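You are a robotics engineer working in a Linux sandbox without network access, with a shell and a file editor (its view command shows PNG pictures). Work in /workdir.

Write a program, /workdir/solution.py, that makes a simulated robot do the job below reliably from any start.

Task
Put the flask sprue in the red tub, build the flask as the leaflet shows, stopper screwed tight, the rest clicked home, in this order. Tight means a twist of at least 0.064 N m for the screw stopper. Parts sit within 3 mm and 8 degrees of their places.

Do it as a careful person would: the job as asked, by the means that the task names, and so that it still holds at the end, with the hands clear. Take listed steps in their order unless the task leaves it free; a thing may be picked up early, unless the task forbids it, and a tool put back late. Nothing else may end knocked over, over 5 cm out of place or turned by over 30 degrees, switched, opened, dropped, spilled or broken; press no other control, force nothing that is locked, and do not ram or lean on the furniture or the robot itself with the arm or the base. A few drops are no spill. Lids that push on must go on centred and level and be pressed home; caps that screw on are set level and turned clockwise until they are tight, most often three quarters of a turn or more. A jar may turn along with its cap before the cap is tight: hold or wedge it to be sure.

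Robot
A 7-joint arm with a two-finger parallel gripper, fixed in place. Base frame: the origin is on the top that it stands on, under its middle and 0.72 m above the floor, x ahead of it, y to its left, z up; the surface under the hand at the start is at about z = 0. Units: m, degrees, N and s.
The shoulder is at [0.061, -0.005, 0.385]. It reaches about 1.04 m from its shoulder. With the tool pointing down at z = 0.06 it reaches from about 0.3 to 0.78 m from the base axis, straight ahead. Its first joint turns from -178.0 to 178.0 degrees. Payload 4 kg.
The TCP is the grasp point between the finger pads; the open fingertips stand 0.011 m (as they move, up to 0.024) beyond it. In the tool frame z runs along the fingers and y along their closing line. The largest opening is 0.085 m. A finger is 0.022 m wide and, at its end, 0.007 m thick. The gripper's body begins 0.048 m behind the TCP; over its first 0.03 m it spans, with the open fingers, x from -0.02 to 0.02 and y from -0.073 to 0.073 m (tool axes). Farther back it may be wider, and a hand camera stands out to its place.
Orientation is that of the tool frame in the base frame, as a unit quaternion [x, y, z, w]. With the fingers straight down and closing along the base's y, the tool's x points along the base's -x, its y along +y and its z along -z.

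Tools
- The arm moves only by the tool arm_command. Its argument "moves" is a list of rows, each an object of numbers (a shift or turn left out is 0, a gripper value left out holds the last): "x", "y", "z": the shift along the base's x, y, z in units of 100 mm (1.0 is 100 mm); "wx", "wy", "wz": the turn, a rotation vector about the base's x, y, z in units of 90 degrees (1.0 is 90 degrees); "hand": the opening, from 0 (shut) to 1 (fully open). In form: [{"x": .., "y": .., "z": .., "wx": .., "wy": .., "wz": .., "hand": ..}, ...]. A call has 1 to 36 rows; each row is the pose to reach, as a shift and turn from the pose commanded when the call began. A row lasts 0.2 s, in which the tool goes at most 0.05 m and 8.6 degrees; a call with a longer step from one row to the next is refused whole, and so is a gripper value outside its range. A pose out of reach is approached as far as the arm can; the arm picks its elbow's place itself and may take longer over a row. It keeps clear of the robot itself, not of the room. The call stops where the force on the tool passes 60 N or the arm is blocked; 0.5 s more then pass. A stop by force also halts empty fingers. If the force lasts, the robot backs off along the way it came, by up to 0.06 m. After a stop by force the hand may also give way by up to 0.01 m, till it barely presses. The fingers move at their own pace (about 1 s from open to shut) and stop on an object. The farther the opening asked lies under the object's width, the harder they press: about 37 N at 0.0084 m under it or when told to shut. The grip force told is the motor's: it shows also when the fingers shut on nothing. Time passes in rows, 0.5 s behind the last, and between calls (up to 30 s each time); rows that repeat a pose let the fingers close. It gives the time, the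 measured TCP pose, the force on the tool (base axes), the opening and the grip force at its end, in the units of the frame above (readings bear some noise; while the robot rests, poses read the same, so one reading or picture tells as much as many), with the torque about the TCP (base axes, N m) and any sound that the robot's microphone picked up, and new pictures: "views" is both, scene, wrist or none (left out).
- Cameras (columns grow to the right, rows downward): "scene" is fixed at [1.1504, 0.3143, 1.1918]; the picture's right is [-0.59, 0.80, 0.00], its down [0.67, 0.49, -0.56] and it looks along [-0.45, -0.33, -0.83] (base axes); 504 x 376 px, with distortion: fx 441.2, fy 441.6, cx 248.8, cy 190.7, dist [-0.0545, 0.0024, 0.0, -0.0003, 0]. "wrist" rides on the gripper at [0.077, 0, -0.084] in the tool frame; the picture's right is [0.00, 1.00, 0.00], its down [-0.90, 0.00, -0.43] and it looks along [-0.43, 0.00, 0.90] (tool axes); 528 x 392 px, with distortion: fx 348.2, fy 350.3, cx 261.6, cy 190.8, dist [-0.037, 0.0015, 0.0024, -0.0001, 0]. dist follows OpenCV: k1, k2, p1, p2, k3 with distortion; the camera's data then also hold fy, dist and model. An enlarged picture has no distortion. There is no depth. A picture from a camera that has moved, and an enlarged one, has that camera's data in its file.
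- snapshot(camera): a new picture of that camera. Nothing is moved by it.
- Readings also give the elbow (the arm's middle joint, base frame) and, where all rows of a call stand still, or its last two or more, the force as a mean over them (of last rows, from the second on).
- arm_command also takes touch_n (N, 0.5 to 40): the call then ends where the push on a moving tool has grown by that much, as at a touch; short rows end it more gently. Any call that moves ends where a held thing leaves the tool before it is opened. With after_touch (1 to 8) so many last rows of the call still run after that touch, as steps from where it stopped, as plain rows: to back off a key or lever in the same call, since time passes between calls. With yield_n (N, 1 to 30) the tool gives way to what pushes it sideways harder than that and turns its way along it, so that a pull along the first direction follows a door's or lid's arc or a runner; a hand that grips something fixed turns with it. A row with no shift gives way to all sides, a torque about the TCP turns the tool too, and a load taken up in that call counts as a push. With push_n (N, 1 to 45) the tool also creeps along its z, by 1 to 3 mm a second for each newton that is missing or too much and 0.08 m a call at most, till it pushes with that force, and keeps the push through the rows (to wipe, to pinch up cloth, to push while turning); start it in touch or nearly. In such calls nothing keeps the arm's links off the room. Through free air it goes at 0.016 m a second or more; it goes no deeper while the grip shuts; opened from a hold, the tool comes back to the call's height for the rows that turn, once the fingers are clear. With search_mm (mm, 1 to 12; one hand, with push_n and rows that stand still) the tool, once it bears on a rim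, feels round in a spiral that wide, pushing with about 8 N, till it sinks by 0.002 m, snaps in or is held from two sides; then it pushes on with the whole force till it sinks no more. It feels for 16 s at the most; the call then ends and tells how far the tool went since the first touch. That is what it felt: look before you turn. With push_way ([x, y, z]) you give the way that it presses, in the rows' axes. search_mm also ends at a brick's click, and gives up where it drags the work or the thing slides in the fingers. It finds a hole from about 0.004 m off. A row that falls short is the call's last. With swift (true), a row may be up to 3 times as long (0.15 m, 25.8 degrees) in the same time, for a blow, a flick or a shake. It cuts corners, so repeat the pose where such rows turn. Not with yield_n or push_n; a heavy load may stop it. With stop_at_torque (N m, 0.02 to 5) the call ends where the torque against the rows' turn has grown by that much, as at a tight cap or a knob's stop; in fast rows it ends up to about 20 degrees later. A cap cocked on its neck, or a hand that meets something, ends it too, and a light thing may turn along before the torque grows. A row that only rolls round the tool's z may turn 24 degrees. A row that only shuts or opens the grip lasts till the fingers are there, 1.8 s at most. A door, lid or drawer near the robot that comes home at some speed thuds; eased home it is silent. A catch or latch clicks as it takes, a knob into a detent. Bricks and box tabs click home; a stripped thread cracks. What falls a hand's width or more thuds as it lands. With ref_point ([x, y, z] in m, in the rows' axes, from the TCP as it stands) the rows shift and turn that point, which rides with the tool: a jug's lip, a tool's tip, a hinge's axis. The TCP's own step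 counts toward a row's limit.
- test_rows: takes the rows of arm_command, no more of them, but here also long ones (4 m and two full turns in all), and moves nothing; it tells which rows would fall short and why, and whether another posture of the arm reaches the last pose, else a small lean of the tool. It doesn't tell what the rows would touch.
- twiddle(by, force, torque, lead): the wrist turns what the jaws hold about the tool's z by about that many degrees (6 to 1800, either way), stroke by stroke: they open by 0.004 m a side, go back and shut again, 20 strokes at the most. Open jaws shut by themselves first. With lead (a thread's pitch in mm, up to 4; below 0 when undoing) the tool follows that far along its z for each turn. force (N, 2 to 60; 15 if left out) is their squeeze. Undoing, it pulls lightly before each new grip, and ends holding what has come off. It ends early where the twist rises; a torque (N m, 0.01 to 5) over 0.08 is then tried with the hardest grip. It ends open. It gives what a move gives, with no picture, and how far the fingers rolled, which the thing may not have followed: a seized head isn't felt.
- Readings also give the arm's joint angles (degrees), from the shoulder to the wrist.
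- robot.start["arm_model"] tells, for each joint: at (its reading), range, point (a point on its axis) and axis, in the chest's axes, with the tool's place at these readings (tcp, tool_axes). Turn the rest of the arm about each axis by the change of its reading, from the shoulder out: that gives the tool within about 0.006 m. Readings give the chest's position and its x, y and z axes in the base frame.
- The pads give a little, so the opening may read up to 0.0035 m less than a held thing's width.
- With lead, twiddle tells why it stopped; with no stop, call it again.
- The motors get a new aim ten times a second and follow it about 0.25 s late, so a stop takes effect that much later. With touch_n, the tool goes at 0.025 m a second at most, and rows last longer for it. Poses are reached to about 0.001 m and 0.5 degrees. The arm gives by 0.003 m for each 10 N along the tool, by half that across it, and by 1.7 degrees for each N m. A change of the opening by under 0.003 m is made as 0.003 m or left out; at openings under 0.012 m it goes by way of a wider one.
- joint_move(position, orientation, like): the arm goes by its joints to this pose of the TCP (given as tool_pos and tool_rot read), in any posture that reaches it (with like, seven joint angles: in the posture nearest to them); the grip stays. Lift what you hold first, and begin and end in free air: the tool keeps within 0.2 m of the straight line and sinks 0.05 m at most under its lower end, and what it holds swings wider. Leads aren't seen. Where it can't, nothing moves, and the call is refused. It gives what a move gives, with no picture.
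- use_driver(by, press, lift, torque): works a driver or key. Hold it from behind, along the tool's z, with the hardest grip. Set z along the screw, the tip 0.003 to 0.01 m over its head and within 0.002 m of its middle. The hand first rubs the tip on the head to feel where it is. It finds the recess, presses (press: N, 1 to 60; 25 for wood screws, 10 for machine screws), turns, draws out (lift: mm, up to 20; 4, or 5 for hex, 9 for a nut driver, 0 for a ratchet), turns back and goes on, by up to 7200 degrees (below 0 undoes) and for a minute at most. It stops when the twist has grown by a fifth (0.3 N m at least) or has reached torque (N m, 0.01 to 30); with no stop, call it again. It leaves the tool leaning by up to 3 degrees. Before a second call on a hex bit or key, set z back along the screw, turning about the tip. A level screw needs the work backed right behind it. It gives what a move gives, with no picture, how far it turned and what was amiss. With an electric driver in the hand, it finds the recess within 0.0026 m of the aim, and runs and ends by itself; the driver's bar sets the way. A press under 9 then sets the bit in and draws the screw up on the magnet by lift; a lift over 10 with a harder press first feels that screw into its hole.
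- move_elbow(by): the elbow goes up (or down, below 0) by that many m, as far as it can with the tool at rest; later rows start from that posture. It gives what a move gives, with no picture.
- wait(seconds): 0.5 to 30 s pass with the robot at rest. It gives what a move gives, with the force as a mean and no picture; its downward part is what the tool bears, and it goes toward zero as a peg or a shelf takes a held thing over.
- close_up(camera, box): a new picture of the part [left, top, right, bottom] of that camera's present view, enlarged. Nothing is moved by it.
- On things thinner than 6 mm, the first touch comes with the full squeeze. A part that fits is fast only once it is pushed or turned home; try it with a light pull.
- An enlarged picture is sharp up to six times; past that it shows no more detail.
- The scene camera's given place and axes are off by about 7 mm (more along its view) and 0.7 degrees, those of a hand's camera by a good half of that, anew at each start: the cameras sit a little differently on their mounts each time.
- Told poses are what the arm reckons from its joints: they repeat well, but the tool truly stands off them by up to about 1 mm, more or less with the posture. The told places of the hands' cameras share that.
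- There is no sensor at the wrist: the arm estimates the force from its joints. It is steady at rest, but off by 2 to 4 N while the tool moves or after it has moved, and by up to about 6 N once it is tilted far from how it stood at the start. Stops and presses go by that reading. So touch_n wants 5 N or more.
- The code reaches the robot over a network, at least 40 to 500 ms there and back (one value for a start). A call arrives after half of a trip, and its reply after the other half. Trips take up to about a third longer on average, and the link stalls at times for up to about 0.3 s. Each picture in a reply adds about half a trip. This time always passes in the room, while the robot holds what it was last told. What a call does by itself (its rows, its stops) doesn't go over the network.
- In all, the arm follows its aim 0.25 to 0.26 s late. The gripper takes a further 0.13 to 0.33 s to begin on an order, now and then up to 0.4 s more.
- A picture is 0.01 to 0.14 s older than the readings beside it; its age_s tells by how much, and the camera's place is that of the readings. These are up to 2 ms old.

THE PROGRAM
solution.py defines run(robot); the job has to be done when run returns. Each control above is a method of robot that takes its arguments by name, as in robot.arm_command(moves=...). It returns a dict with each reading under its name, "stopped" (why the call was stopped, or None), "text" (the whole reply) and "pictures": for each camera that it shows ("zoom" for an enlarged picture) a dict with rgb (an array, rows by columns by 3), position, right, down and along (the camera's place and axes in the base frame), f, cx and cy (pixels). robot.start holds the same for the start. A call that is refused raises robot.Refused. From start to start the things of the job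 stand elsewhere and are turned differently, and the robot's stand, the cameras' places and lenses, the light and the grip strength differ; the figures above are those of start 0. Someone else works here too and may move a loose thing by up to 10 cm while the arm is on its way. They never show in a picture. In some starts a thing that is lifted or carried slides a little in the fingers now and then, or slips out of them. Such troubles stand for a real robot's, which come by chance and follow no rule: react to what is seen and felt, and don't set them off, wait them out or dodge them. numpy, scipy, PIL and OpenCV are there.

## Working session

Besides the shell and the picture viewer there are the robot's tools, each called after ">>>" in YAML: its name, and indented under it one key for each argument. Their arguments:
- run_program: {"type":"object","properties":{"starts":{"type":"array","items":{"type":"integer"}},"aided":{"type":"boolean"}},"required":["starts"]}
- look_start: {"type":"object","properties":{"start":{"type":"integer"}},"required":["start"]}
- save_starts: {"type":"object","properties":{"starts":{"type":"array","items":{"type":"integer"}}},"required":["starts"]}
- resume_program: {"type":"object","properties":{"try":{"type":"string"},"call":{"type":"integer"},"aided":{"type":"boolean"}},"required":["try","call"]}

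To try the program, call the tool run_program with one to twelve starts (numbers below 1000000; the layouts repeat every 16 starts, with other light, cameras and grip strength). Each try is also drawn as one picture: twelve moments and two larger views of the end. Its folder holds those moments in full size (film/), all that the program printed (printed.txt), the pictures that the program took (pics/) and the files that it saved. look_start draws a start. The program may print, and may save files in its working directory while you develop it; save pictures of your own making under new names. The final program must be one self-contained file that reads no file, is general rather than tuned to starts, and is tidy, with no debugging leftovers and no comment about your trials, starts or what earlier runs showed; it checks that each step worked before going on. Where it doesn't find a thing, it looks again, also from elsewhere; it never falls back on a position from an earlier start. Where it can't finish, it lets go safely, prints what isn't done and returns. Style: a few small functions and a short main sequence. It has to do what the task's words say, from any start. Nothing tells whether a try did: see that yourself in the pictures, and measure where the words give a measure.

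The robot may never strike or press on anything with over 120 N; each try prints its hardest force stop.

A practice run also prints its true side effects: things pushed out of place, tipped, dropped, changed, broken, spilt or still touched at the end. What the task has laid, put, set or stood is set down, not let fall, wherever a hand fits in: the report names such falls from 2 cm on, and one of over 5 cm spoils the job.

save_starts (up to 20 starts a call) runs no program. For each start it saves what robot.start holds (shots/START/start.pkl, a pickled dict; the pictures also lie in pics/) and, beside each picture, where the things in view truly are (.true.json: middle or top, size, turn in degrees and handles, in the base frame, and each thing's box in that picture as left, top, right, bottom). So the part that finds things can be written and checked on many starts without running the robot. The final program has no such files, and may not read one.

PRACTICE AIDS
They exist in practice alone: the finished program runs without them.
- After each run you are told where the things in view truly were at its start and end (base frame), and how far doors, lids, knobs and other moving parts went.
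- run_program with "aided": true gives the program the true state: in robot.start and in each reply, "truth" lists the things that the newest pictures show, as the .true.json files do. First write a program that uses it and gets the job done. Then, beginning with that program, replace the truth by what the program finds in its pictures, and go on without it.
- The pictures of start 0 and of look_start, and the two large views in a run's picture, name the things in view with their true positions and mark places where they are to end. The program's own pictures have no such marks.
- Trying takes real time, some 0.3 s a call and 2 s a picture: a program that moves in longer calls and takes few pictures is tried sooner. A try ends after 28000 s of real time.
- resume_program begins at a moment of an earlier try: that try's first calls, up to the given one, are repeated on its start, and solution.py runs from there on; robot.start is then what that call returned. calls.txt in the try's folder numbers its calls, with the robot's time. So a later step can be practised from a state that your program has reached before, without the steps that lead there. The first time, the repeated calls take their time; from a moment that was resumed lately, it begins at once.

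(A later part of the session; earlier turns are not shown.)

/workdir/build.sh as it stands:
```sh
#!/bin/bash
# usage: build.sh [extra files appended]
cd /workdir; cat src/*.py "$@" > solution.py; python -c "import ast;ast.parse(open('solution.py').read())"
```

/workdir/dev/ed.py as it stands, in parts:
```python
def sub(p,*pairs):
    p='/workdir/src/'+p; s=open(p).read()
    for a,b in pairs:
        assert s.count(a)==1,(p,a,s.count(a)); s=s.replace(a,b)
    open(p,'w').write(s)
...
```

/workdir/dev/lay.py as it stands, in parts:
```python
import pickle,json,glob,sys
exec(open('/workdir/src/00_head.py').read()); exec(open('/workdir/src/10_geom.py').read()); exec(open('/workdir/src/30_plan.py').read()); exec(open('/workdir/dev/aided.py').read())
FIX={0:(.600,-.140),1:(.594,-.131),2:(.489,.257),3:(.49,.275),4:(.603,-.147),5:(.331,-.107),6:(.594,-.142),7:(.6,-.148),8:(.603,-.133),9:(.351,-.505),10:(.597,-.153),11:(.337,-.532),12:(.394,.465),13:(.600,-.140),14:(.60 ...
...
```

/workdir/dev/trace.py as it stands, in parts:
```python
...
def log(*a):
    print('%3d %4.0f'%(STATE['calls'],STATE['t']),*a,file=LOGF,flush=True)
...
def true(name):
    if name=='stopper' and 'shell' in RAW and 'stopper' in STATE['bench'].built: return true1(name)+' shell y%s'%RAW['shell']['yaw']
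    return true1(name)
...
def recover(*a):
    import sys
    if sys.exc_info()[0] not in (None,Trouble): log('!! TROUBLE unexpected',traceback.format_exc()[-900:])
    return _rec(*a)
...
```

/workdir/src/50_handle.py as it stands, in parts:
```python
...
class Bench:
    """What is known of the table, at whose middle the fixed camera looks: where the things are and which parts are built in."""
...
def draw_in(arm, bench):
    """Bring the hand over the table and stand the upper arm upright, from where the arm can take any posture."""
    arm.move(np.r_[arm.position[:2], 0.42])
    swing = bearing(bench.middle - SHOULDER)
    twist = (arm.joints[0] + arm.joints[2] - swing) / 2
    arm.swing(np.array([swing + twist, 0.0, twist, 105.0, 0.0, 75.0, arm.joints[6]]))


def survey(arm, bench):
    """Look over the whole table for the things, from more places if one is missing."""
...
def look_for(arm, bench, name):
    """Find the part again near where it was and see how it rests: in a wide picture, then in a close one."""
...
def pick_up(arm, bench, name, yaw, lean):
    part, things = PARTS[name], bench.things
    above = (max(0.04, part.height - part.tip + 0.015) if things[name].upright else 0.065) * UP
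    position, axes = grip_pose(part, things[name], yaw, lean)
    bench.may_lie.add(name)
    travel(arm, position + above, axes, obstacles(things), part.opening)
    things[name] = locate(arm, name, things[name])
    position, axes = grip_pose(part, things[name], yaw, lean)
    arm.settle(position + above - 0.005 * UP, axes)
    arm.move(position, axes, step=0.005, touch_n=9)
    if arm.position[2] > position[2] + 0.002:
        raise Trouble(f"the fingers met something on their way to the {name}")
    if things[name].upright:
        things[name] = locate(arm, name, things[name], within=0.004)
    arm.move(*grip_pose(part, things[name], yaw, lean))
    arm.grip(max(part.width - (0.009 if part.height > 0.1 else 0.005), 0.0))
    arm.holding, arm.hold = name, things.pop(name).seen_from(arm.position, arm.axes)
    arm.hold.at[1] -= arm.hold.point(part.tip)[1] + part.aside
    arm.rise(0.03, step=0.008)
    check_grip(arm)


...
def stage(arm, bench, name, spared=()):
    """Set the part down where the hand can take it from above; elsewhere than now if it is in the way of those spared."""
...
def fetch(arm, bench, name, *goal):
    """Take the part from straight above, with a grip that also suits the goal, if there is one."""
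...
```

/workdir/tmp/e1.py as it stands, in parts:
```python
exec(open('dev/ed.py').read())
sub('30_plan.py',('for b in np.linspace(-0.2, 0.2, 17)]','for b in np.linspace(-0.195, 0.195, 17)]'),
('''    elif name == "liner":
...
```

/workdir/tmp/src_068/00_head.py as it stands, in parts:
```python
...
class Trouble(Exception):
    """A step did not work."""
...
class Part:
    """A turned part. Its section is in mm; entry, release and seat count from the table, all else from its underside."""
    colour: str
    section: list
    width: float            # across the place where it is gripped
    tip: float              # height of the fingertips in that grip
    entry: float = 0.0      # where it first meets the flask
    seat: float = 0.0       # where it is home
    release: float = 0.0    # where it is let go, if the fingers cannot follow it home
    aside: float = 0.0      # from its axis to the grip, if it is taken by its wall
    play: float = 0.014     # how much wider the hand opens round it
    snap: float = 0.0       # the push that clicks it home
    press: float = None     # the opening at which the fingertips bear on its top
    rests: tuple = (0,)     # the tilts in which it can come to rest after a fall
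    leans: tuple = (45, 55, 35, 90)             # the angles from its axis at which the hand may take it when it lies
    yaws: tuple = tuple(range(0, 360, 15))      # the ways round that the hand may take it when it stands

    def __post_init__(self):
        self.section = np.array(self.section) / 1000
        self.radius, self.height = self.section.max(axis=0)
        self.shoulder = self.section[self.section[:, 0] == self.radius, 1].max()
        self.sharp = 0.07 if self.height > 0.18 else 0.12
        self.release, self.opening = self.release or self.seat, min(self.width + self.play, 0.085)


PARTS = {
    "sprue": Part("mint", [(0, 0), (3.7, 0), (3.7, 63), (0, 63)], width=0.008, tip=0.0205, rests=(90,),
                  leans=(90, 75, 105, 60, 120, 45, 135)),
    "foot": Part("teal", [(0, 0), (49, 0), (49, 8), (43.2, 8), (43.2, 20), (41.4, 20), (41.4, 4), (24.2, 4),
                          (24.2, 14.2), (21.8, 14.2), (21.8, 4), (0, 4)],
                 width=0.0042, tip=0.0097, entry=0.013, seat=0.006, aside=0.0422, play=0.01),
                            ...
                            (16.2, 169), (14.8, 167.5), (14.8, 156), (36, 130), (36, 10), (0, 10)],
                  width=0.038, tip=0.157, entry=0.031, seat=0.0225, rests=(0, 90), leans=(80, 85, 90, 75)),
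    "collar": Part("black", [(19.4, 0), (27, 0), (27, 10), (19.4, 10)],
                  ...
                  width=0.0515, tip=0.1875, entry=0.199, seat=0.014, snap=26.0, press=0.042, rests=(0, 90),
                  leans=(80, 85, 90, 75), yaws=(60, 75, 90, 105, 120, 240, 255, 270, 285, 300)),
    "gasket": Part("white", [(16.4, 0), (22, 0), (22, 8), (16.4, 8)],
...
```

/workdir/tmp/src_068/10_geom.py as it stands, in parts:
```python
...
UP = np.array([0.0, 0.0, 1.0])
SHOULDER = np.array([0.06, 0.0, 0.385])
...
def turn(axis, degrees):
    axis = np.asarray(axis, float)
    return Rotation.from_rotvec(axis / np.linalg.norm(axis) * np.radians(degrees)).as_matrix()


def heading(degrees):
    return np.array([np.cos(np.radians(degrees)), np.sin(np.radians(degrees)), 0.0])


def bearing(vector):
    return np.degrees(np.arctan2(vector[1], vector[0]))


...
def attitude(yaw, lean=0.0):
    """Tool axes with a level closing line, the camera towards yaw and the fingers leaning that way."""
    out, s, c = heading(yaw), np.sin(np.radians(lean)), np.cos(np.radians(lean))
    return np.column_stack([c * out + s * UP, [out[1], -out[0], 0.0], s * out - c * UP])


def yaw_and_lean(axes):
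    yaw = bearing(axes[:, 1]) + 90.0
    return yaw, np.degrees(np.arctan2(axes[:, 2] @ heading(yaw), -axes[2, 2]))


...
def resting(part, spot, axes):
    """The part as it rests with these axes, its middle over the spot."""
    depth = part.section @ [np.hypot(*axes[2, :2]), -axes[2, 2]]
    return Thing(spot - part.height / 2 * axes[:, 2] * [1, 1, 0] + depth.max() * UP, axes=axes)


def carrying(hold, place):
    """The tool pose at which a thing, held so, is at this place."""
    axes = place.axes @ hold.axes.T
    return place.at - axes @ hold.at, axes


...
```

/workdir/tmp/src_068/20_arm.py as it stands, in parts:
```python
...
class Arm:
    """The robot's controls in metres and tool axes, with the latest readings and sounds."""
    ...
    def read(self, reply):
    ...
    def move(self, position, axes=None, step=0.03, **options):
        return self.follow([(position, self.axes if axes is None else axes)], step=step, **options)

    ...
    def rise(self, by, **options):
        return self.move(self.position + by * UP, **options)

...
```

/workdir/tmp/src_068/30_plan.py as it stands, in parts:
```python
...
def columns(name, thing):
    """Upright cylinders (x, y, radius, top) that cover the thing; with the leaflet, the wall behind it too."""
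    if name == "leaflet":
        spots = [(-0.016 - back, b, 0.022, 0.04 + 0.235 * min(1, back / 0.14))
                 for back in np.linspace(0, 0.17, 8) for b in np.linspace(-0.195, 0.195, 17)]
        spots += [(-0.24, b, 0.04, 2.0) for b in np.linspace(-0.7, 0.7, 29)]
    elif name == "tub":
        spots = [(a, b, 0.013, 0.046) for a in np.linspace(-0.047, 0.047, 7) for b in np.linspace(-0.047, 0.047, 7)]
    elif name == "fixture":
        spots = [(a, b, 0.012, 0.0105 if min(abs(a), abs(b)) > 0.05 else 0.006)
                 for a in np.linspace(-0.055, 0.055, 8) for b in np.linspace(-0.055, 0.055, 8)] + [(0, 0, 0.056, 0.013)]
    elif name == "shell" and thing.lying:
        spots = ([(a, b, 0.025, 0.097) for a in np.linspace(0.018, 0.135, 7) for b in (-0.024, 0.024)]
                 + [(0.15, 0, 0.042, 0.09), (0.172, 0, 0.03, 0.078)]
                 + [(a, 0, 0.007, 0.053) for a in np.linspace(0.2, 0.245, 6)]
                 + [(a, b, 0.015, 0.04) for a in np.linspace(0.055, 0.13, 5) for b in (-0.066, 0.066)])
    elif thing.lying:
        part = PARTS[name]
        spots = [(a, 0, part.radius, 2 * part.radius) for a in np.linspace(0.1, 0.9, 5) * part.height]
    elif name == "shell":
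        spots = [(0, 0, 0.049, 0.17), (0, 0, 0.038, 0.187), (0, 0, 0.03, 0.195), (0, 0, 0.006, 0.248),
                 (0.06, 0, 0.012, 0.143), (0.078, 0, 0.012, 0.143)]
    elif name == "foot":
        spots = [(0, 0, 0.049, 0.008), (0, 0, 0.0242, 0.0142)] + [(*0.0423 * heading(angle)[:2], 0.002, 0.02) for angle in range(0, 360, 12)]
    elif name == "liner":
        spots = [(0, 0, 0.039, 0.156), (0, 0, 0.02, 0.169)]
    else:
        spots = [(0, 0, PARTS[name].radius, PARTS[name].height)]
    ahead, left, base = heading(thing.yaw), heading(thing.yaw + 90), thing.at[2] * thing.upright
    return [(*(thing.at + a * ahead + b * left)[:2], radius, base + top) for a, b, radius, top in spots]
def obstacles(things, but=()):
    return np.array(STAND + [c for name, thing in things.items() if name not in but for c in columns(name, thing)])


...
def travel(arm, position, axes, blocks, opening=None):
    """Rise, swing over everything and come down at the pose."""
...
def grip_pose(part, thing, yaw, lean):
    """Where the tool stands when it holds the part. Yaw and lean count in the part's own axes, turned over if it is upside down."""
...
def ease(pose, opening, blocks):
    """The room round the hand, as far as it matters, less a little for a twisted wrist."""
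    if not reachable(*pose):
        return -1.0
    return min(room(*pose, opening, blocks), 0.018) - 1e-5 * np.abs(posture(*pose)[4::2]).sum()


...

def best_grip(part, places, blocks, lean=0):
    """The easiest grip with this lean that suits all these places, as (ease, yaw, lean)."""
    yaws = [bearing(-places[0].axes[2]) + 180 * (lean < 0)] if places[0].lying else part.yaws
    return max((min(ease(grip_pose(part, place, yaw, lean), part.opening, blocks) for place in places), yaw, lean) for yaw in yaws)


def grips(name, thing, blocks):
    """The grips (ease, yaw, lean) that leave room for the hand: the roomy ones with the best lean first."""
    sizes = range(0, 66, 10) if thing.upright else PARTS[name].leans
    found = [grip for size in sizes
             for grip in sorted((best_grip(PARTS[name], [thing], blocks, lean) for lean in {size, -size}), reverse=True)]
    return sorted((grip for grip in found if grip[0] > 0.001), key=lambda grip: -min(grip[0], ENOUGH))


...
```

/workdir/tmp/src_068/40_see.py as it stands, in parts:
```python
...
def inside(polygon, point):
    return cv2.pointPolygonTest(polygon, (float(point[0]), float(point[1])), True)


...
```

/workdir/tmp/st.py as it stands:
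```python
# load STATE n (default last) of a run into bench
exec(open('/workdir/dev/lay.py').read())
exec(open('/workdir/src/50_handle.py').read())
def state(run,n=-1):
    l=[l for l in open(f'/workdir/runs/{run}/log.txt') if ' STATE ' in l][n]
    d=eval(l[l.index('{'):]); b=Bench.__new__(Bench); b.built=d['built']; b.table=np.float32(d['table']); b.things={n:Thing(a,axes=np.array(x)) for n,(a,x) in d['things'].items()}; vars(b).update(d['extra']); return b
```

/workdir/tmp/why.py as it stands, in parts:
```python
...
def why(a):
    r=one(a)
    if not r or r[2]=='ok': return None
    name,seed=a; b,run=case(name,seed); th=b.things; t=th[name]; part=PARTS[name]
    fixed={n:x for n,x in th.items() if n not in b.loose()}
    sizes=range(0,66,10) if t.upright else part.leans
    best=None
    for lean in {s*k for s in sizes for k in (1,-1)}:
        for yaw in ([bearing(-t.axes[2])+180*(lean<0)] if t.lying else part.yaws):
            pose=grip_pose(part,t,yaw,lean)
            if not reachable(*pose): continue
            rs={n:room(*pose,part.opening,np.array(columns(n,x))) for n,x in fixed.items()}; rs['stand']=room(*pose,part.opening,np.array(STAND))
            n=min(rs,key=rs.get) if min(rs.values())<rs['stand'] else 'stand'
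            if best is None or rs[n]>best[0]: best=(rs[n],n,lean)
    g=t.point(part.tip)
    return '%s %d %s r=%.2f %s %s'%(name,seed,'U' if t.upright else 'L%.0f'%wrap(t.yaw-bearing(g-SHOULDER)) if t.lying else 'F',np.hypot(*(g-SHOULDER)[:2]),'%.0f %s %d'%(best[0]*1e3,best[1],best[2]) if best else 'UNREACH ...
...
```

```bash
cd /workdir && cat > tmp/e.py <<'E'
exec(open('dev/ed.py').read())
sub('00_head.py',("""    leans: tuple = (45, 55, 35, 90)             # the angles from its axis at which the hand may take it when it lies
""","""    leans: tuple = (45, 55, 35, 90, 105, 120)   # the angles from its axis at which the hand may take it when it lies
    rolls: tuple = (0,)                         # and how far round that axis from straight above
"""),
("""rests=(0, 90), leans=(80, 85, 90, 75)),""","""rests=(0, 90), leans=(80, 85, 90, 75), rolls=(0, 20, 40, 52)),"""),
("""                  leans=(80, 85, 90, 75), yaws=""","""                  leans=(80, 85, 90, 75), rolls=(0, 20, 40, 52), yaws="""))
sub('30_plan.py',('''def best_grip(part, places, blocks, lean=0):
    """The easiest grip with this lean that suits all these places, as (ease, yaw, lean)."""
    yaws = [bearing(-places[0].axes[2]) + 180 * (lean < 0)] if places[0].lying else part.yaws
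''','''def best_grip(part, places, blocks, lean=0, roll=0):
    """The easiest grip with this lean that suits all these places, as (ease, yaw, lean)."""
    yaws = [bearing(-places[0].axes[2]) + 180 * (lean < 0) + by for by in {roll, -roll}] if places[0].lying else part.yaws
'''),
("""    sizes = range(0, 66, 10) if thing.upright else PARTS[name].leans
    found = [grip for size in sizes
             for grip in sorted((best_grip(PARTS[name], [thing], blocks, lean) for lean in {size, -size}), reverse=True)]
""","""    part = PARTS[name]
    ways = itertools.product([0], range(0, 66, 10)) if thing.upright else itertools.product(part.rolls, part.leans)
    found = [grip for roll, size in ways
             for grip in sorted((best_grip(part, [thing], blocks, lean, roll) for lean in {size, -size}), reverse=True)]
"""),
("""        spots = [(-0.016 - back, b, 0.022, 0.04 + 0.235 * min(1, back / 0.14))
                 for back in np.linspace(0, 0.17, 8) for b in np.linspace(-0.195, 0.195, 17)]
""","""        spots = [(-0.019 - back, b, 0.022, min(0.028 + 2 * back, 0.27))
                 for back in [*np.linspace(0, 0.121, 11), 0.15, 0.17] for b in np.linspace(-0.193, 0.193, 17)]
"""))
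E
python tmp/e.py; time timeout 570 python tmp/mc.py 96 shell liner cushion cup stopper spring strainer button
```

```text
shell 96 bad 8 {'the hand cannot get at the shell': 8} [2, 10, 26, 46, 72, 82, 84, 92] mean picks 1.9
liner 96 bad 24 {'the hand cannot get at the liner': 24} [1, 8, 10, 12, 17, 23, 29, 40, 44, 45, 47, 54, 55, 58] mean picks 1.5
cushion 96 bad 5 {'the hand cannot get at the cushion': 4, 'the hand cannot get at the inner cup': 1} [40, 43, 54, 66, 89] mean picks 2.0
cup 78 bad 1 {'the hand cannot get at the cup': 1} [74] mean picks 2.1
stopper 90 bad 6 {'the hand cannot get at the stopper': 6} [27, 32, 41, 72, 75, 91] mean picks 2.0
spring 90 bad 11 {'the hand cannot get at the spring': 11} [14, 28, 41, 70, 72, 73, 76, 88, 89, 92, 93] mean picks 1.7
strainer 96 bad 8 {'the hand cannot get at the strainer': 8} [4, 6, 32, 44, 73, 74, 90, 91] mean picks 2.1
button 78 bad 6 {'the hand cannot get at the button': 6} [6, 10, 19, 37, 67, 69] mean picks 2.0
real	1m12.277s
user	2m20.593s
sys	0m1.876s
```

```bash
cd /workdir && sed -i 's/for yaw in (\[bearing(-t.axes\[2\])+180\*(lean<0)\] if t.lying/for yaw in ([bearing(-t.axes[2])+180*(lean<0)+r*k for r in part.rolls for k in (1,-1)] if t.lying/' tmp/why.py && python tmp/why.py 96 shell liner cushion stopper spring strainer button | cut -c1-70
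```

```text
shell 2 L157 r=0.21 -8 stand -90 annot get at the shell0
shell 10 L-134 r=0.27 -5 tub -90 annot get at the shell0
shell 26 L-3 r=0.48 -1 leaflet -90 annot get at the shell0
shell 46 L-108 r=0.37 -3 leaflet -90 annot get at the shell0
shell 72 L-65 r=0.39 -1 leaflet -90 annot get at the shell0
shell 82 L148 r=0.19 -28 stand -90 annot get at the shell0
shell 84 L-53 r=0.47 -2 leaflet -90 annot get at the shell0
shell 92 L-73 r=0.35 -4 leaflet 80 annot get at the shell0
liner 1 L-22 r=0.83 UNREACHABLE annot get at the liner0
liner 8 L-21 r=0.79 UNREACHABLE annot get at the liner0
liner 10 L-13 r=0.93 UNREACHABLE annot get at the liner0
liner 12 L10 r=0.82 UNREACHABLE annot get at the liner0
liner 17 L-31 r=0.83 UNREACHABLE annot get at the liner0
liner 23 L-37 r=0.89 UNREACHABLE annot get at the liner0
liner 29 L65 r=0.94 UNREACHABLE annot get at the liner0
liner 40 L32 r=0.80 UNREACHABLE annot get at the liner0
liner 44 L0 r=0.83 UNREACHABLE annot get at the liner0
liner 45 L16 r=1.01 UNREACHABLE annot get at the liner0
liner 47 L-26 r=0.78 UNREACHABLE annot get at the liner0
liner 54 L28 r=0.81 UNREACHABLE annot get at the liner0
liner 55 L36 r=0.87 UNREACHABLE annot get at the liner0
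liner 58 L-22 r=0.93 UNREACHABLE annot get at the liner0
liner 63 L8 r=0.84 UNREACHABLE annot get at the liner0
liner 64 L-16 r=0.81 UNREACHABLE annot get at the liner0
liner 68 L-19 r=0.81 UNREACHABLE annot get at the liner0
liner 75 L17 r=0.93 UNREACHABLE annot get at the liner0
liner 79 L-23 r=0.85 UNREACHABLE annot get at the liner0
liner 86 L-9 r=0.76 UNREACHABLE annot get at the liner0
liner 88 L-95 r=0.78 -0 leaflet -90 annot get at the liner0
liner 91 L-12 r=0.97 UNREACHABLE annot get at the liner0
liner 93 L-48 r=1.00 UNREACHABLE annot get at the liner0
liner 95 L25 r=0.81 UNREACHABLE annot get at the liner0
cushion 40 L73 r=0.87 UNREACHABLE not get at the cushion0
cushion 43 L-75 r=0.51 -1 fixture -55 not get at the cushion0
cushion 54 L4 r=0.74 -4 leaflet -120 not get at the cushion0
cushion 66 L170 r=0.79 38 stand -55 not get at the cushion1
cushion 89 L18 r=0.68 45 stand 90 t get at the inner cup0
stopper 27 F r=0.66 -1 fixture 35 not get at the stopper0
stopper 32 L-6 r=0.60 -1 fixture 90 not get at the stopper0
stopper 41 F r=0.66 -5 leaflet 35 not get at the stopper0
stopper 72 L55 r=0.45 -18 shell 35 not get at the stopper0
stopper 75 F r=0.61 -1 fixture 35 not get at the stopper0
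stopper 91 L37 r=0.69 -10 leaflet 90 not get at the stopper0
spring 14 L-123 r=0.70 1 shell -90 nnot get at the spring0
spring 28 U r=0.64 0 shell 30 nnot get at the spring0
spring 41 L-94 r=0.51 -1 fixture -120 nnot get at the spring0
spring 70 L-175 r=0.48 -11 shell -55 nnot get at the spring0
spring 72 L61 r=0.49 -13 shell -120 nnot get at the spring0
spring 73 L3 r=0.57 -16 shell 120 nnot get at the spring0
spring 76 L58 r=0.66 -12 shell -90 nnot get at the spring0
spring 88 U r=0.53 -9 leaflet 50 nnot get at the spring0
spring 89 L21 r=0.49 -2 fixture 120 nnot get at the spring0
spring 92 L-112 r=0.49 -6 shell -120 nnot get at the spring0
spring 93 L-68 r=0.17 -9 tub 55 nnot get at the spring0
strainer 4 F r=0.64 -1 fixture 35 ot get at the strainer0
strainer 6 L137 r=0.89 UNREACHABLE ot get at the strainer0
strainer 32 L-9 r=0.93 UNREACHABLE ot get at the strainer0
strainer 44 L-101 r=0.76 UNREACHABLE ot get at the strainer0
strainer 73 L2 r=0.61 -8 liner 90 ot get at the strainer0
strainer 74 L-118 r=0.73 -17 leaflet -55 ot get at the strainer0
strainer 90 L64 r=0.66 -3 fixture 105 ot get at the strainer0
strainer 91 L22 r=0.91 UNREACHABLE ot get at the strainer0
button 6 L140 r=0.61 -7 fixture -105 nnot get at the button0
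button 10 L-57 r=0.49 -0 fixture -120 nnot get at the button0
button 19 F r=0.43 1 fixture 35 nnot get at the button0
button 37 U r=0.23 -2 fixture -50 nnot get at the button0
button 67 F r=0.42 -6 fixture 35 nnot get at the button0
button 69 L-65 r=0.40 -8 shell -120 nnot get at the button0
```

```bash
cd /workdir && cat tmp/fall.py tmp/chaos.py; cat > tmp/e.py <<'E'
exec(open('dev/ed.py').read())
sub('50_handle.py',("""    above = (max(0.04, part.height - part.tip + 0.015) if things[name].upright else 0.065) * UP
    position, axes = grip_pose(part, things[name], yaw, lean)
""","""    position, axes = grip_pose(part, things[name], yaw, lean)
    way = np.cross(axes[:, 1], heading(yaw_and_lean(axes)[0]))
    above = (max(0.04, part.height - part.tip + 0.015) if things[name].upright else 0.065) * way
"""),("position + above - 0.005 * UP","position + above - 0.005 * way"),
("    if arm.position[2] > position[2] + 0.002:\n        raise Trouble(f\"the fingers met","    if (arm.position - position) @ way > 0.002:\n        raise Trouble(f\"the fingers met"))
E
python tmp/e.py; ./build.sh; python - <<'E'
exec(open('/workdir/src/00_head.py').read()); exec(open('/workdir/src/10_geom.py').read())
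for y,l in((30,0),(100,50),(200,-40)):
    a=attitude(y,l); print(np.cross(a[:,1],heading(yaw_and_lean(a)[0])))
E
```

```text
def RESUME(robot):
    arm,bench=Arm(robot),Bench(robot)
    r=robot.snapshot(camera='scene')
    for k,(fx,mount,wood,raw) in SAVED.items():
        if 'shell' in RAW and np.linalg.norm(np.array(RAW['shell']['centre'])-raw['shell'])<0.005: break
    arm.wood=np.array(wood); bench.may_lie|=set(TODO[k])|{'stopper','spring'}
    gone=[n for n,c in raw.items() if c[2]<0]
    bench.loose=lambda:[n for n in ORDER if n not in gone]
    draw_in(arm,bench); survey(arm,bench)
    def step(arm,bench,name):
        bench.require(name); fetch(arm,bench,name)
        put_down(arm,bench,free_place(name,arm.hold,bench.table,obstacles(bench.things),[arm.position*[1,1,0]]))
        robot.snapshot(camera='wrist'); log('DONE',name,true(name))
    for name in TODO[k]:
        for i in range(2):
            try:
                if i: look_for(arm,bench,name)
                step(arm,bench,name); break
            except (Trouble,KeyError) as e: log('FAILED',name,e); recover(arm,bench)
TODO={61:['button','inner cup'],62:['strainer','liner','spring','gasket','collar','button'],67:['strainer','stopper','spring']}
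SAVED={61: (([0.5867241024971008, -0.27615249156951904, 0.0], 89.99999999999999), [0.0026347018295966806, 0.0012184802201748782, 0.002348998322791782, 0.00036550693091134804, -0.0016823129454647324, -0.00265144030932346], [4.931114196777344, 0.18977785110473633, -0.21950578689575195], {'sprue': [0.402, -0.177, 0.216], 'foot': [0.614, 0.01, 0.01], 'cushion': [0.483, -0.039, 0.01], 'liner': [0.255, -0.341, 0.085], 'collar': [0.755, 0.016, 0.005], 'strainer': [0.627, 0.146, -0.703], 'spring': [0.466, -0.18, 0.007], 'inner cup': [0.737, -0.04, 0.015], 'shell': [0.385, -0.173, 0.098], 'gasket': [0.842, -0.022, 0.004], 'stopper': [0.686, -0.028, 0.013], 'button': [0.523, -0.06, 0.008], 'cup': [0.381, -0.027, 0.026], 'leaflet': [0.588, -0.375, 0.133]}), 62: (([0.5950419902801514, 0.09387007355690002, 0.0], 89.99999999999999), [0.00011875757034315235, -2.568160364781244e-05, -0.0022462781334015845, -0.004744429892491739, 0.00016056922874209176, -0.006187225697148746], [5.046272277832031, 0.16086292266845703, -0.21228599548339844], {'sprue': [0.391, 0.331, 0.048], 'foot': [0.643, 0.409, 0.01], 'cushion': [0.627, 0.332, 0.014], 'liner': [0.038, 0.446, 0.039], 'collar': [0.492, 0.492, 0.013], 'strainer': [0.493, 0.339, 0.019], 'spring': [0.506, 0.302, 0.007], 'inner cup': [0.318, 0.405, 0.015], 'shell': [0.386, 0.211, 0.04], 'gasket': [0.558, 0.226, 0.017], 'stopper': [0.365, 0.483, 0.013], 'button': [0.457, 0.481, 0.008], 'cup': [0.225, 0.425, 0.026], 'leaflet': [0.595, -0.005, 0.133]}), 67: (([0.44851523637771606, 0.1068633496761322, 0.0], 92.99999999999999), [0.003344419335129454, -0.0015200882122049615, -0.002907113363348312, 0.005638225341632584, -0.0016399701218772, 0.005840213285299886], [4.957065582275391, 0.1608290672302246, -0.25493860244750977], {'sprue': [0.315, 0.23, 0.216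], 'foot': [0.62, 0.402, 0.01], 'cushion': [0.622, 0.229, 0.01], 'liner': [0.269, 0.415, 0.085], 'collar': [0.832, 0.274, 0.005], 'strainer': [0.486, 0.353, 0.017], 'inner cup': [0.392, 0.444, 0.015], 'shell': [0.298, 0.235, 0.098], 'gasket': [0.716, 0.369, 0.004], 'stopper': [0.607, 0.314, 0.013], 'button': [0.514, 0.356, 0.008], 'cup': [0.482, 0.525, -0.694], 'leaflet': [0.453, 0.011, 0.133], 'spring': [0.417, 0.478, 0.007]})}
CHAOS={'on':None,'n':0}
_sw=Arm.swing
def sw(self,goal):
    if CHAOS['on'] is None:
        k=int(self.lens['rgb'].astype(int).sum())%12
        CHAOS['on']=[['sprue'],['sprue'],['sprue'],['sprue'],['spring'],['button'],['strainer'],['stopper'],['inner cup'],['gasket'],['liner'],['sprue']][k]; log('CHAOS',CHAOS['on'])
    r=_sw(self,goal)
    if self.holding in CHAOS['on']:
        CHAOS['n']+=1
        if CHAOS['n']==2:
            CHAOS['on']=[]; a=self.asked; self.grip(self.opening+0.01); self.grip(a); log('CHAOS drop',self.holding,mm(self.position)); self.stopped='chaos'; return False
    return r
Arm.swing=sw
[-0.  0.  1.]
[ 0. -0.  1.]
[0. 0. 1.]
```

```bash
cd /workdir && cat > tmp/roll.py <<'E'
def lay(arm,bench,name,rng):
    part=PARTS[name]; fetch(arm,bench,name); blocks=obstacles(bench.things); best=None
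    for _ in range(4000):
        spot=np.array([rng.uniform(.1,.75),rng.uniform(-.7,.6),0])
        if not .38<np.hypot(*(spot-SHOULDER)[:2])<.66 or inside(bench.table,spot)<.09: continue
        place=resting(part,spot,turn(UP,rng.uniform(0,360))@turn([0,1,0],rng.choice([-1,1])*(90 if name=='liner' else 68))@arm.hold.axes.T@attitude(0)@arm.hold.axes@arm.hold.axes.T@arm.hold.axes) if 0 else None
        ax=attitude(rng.uniform(0,360),rng.choice([-1,1])*(85 if name=='liner' else 66))@arm.hold.axes
        place=resting(part,spot,ax); own=np.array(columns(name,place))
        if (np.linalg.norm(own[:,None,:2]-blocks[:,:2],axis=2)-own[:,2:3]-blocks[:,2]).min()<.035: continue
        p,a=carrying(arm.hold,place); p=p+(.012 if name=='liner' else .012)*UP
        if ease((p,a),part.opening,blocks)>.002: best=place,p,a; break
    if not best: raise Trouble('probe: no place')
    place,p,a=best; travel(arm,p+.04*UP,a,blocks); arm.move(p,a,step=.01,touch_n=8); arm.grip(min(.085,part.opening+.01)); arm.holding=None; arm.rise(.06)
    bench.things[name]=place; bench.may_lie.add(name); look_for(arm,bench,name)
def forced(arm,bench,name,**kw):
    part=PARTS[name]; old={k:getattr(part,k) for k in kw}; vars(part).update(kw); log('FORCED',name,kw)
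    try: stage(arm,bench,name)
    finally: vars(part).update(old)
def RESUME(robot):
    arm,bench=Arm(robot),Bench(robot); draw_in(arm,bench); survey(arm,bench); rng=np.random.default_rng(int(arm.lens['rgb'].astype(int).sum()))
    def tryit(f,*a,**k):
        try: f(arm,bench,*a,**k); return True
        except (Trouble,KeyError) as e: log('FAILED',f.__name__,a,e); recover(arm,bench)
    if bench.things['shell'].lying:
        if not tryit(forced,'shell',rolls=(int(rng.choice([40,52])),)): return
    if tryit(lay,'liner',rng) and bench.things['liner'].lying:
        if not tryit(forced,'liner',rolls=(int(rng.choice([40,52])),)): return
    for name in rng.choice(['cup','stopper','strainer','cushion','spring','button'],2,replace=False).tolist():
        if tryit(lay,name,rng) and bench.things[name].lying:
            if tryit(forced,name,leans=(int(rng.choice([105,120,120])),)):
                if tryit(stage,name): log('DONE',name,true(name))
E
./build.sh dev/trace.py tmp/roll.py
```

```text
(no output)
```

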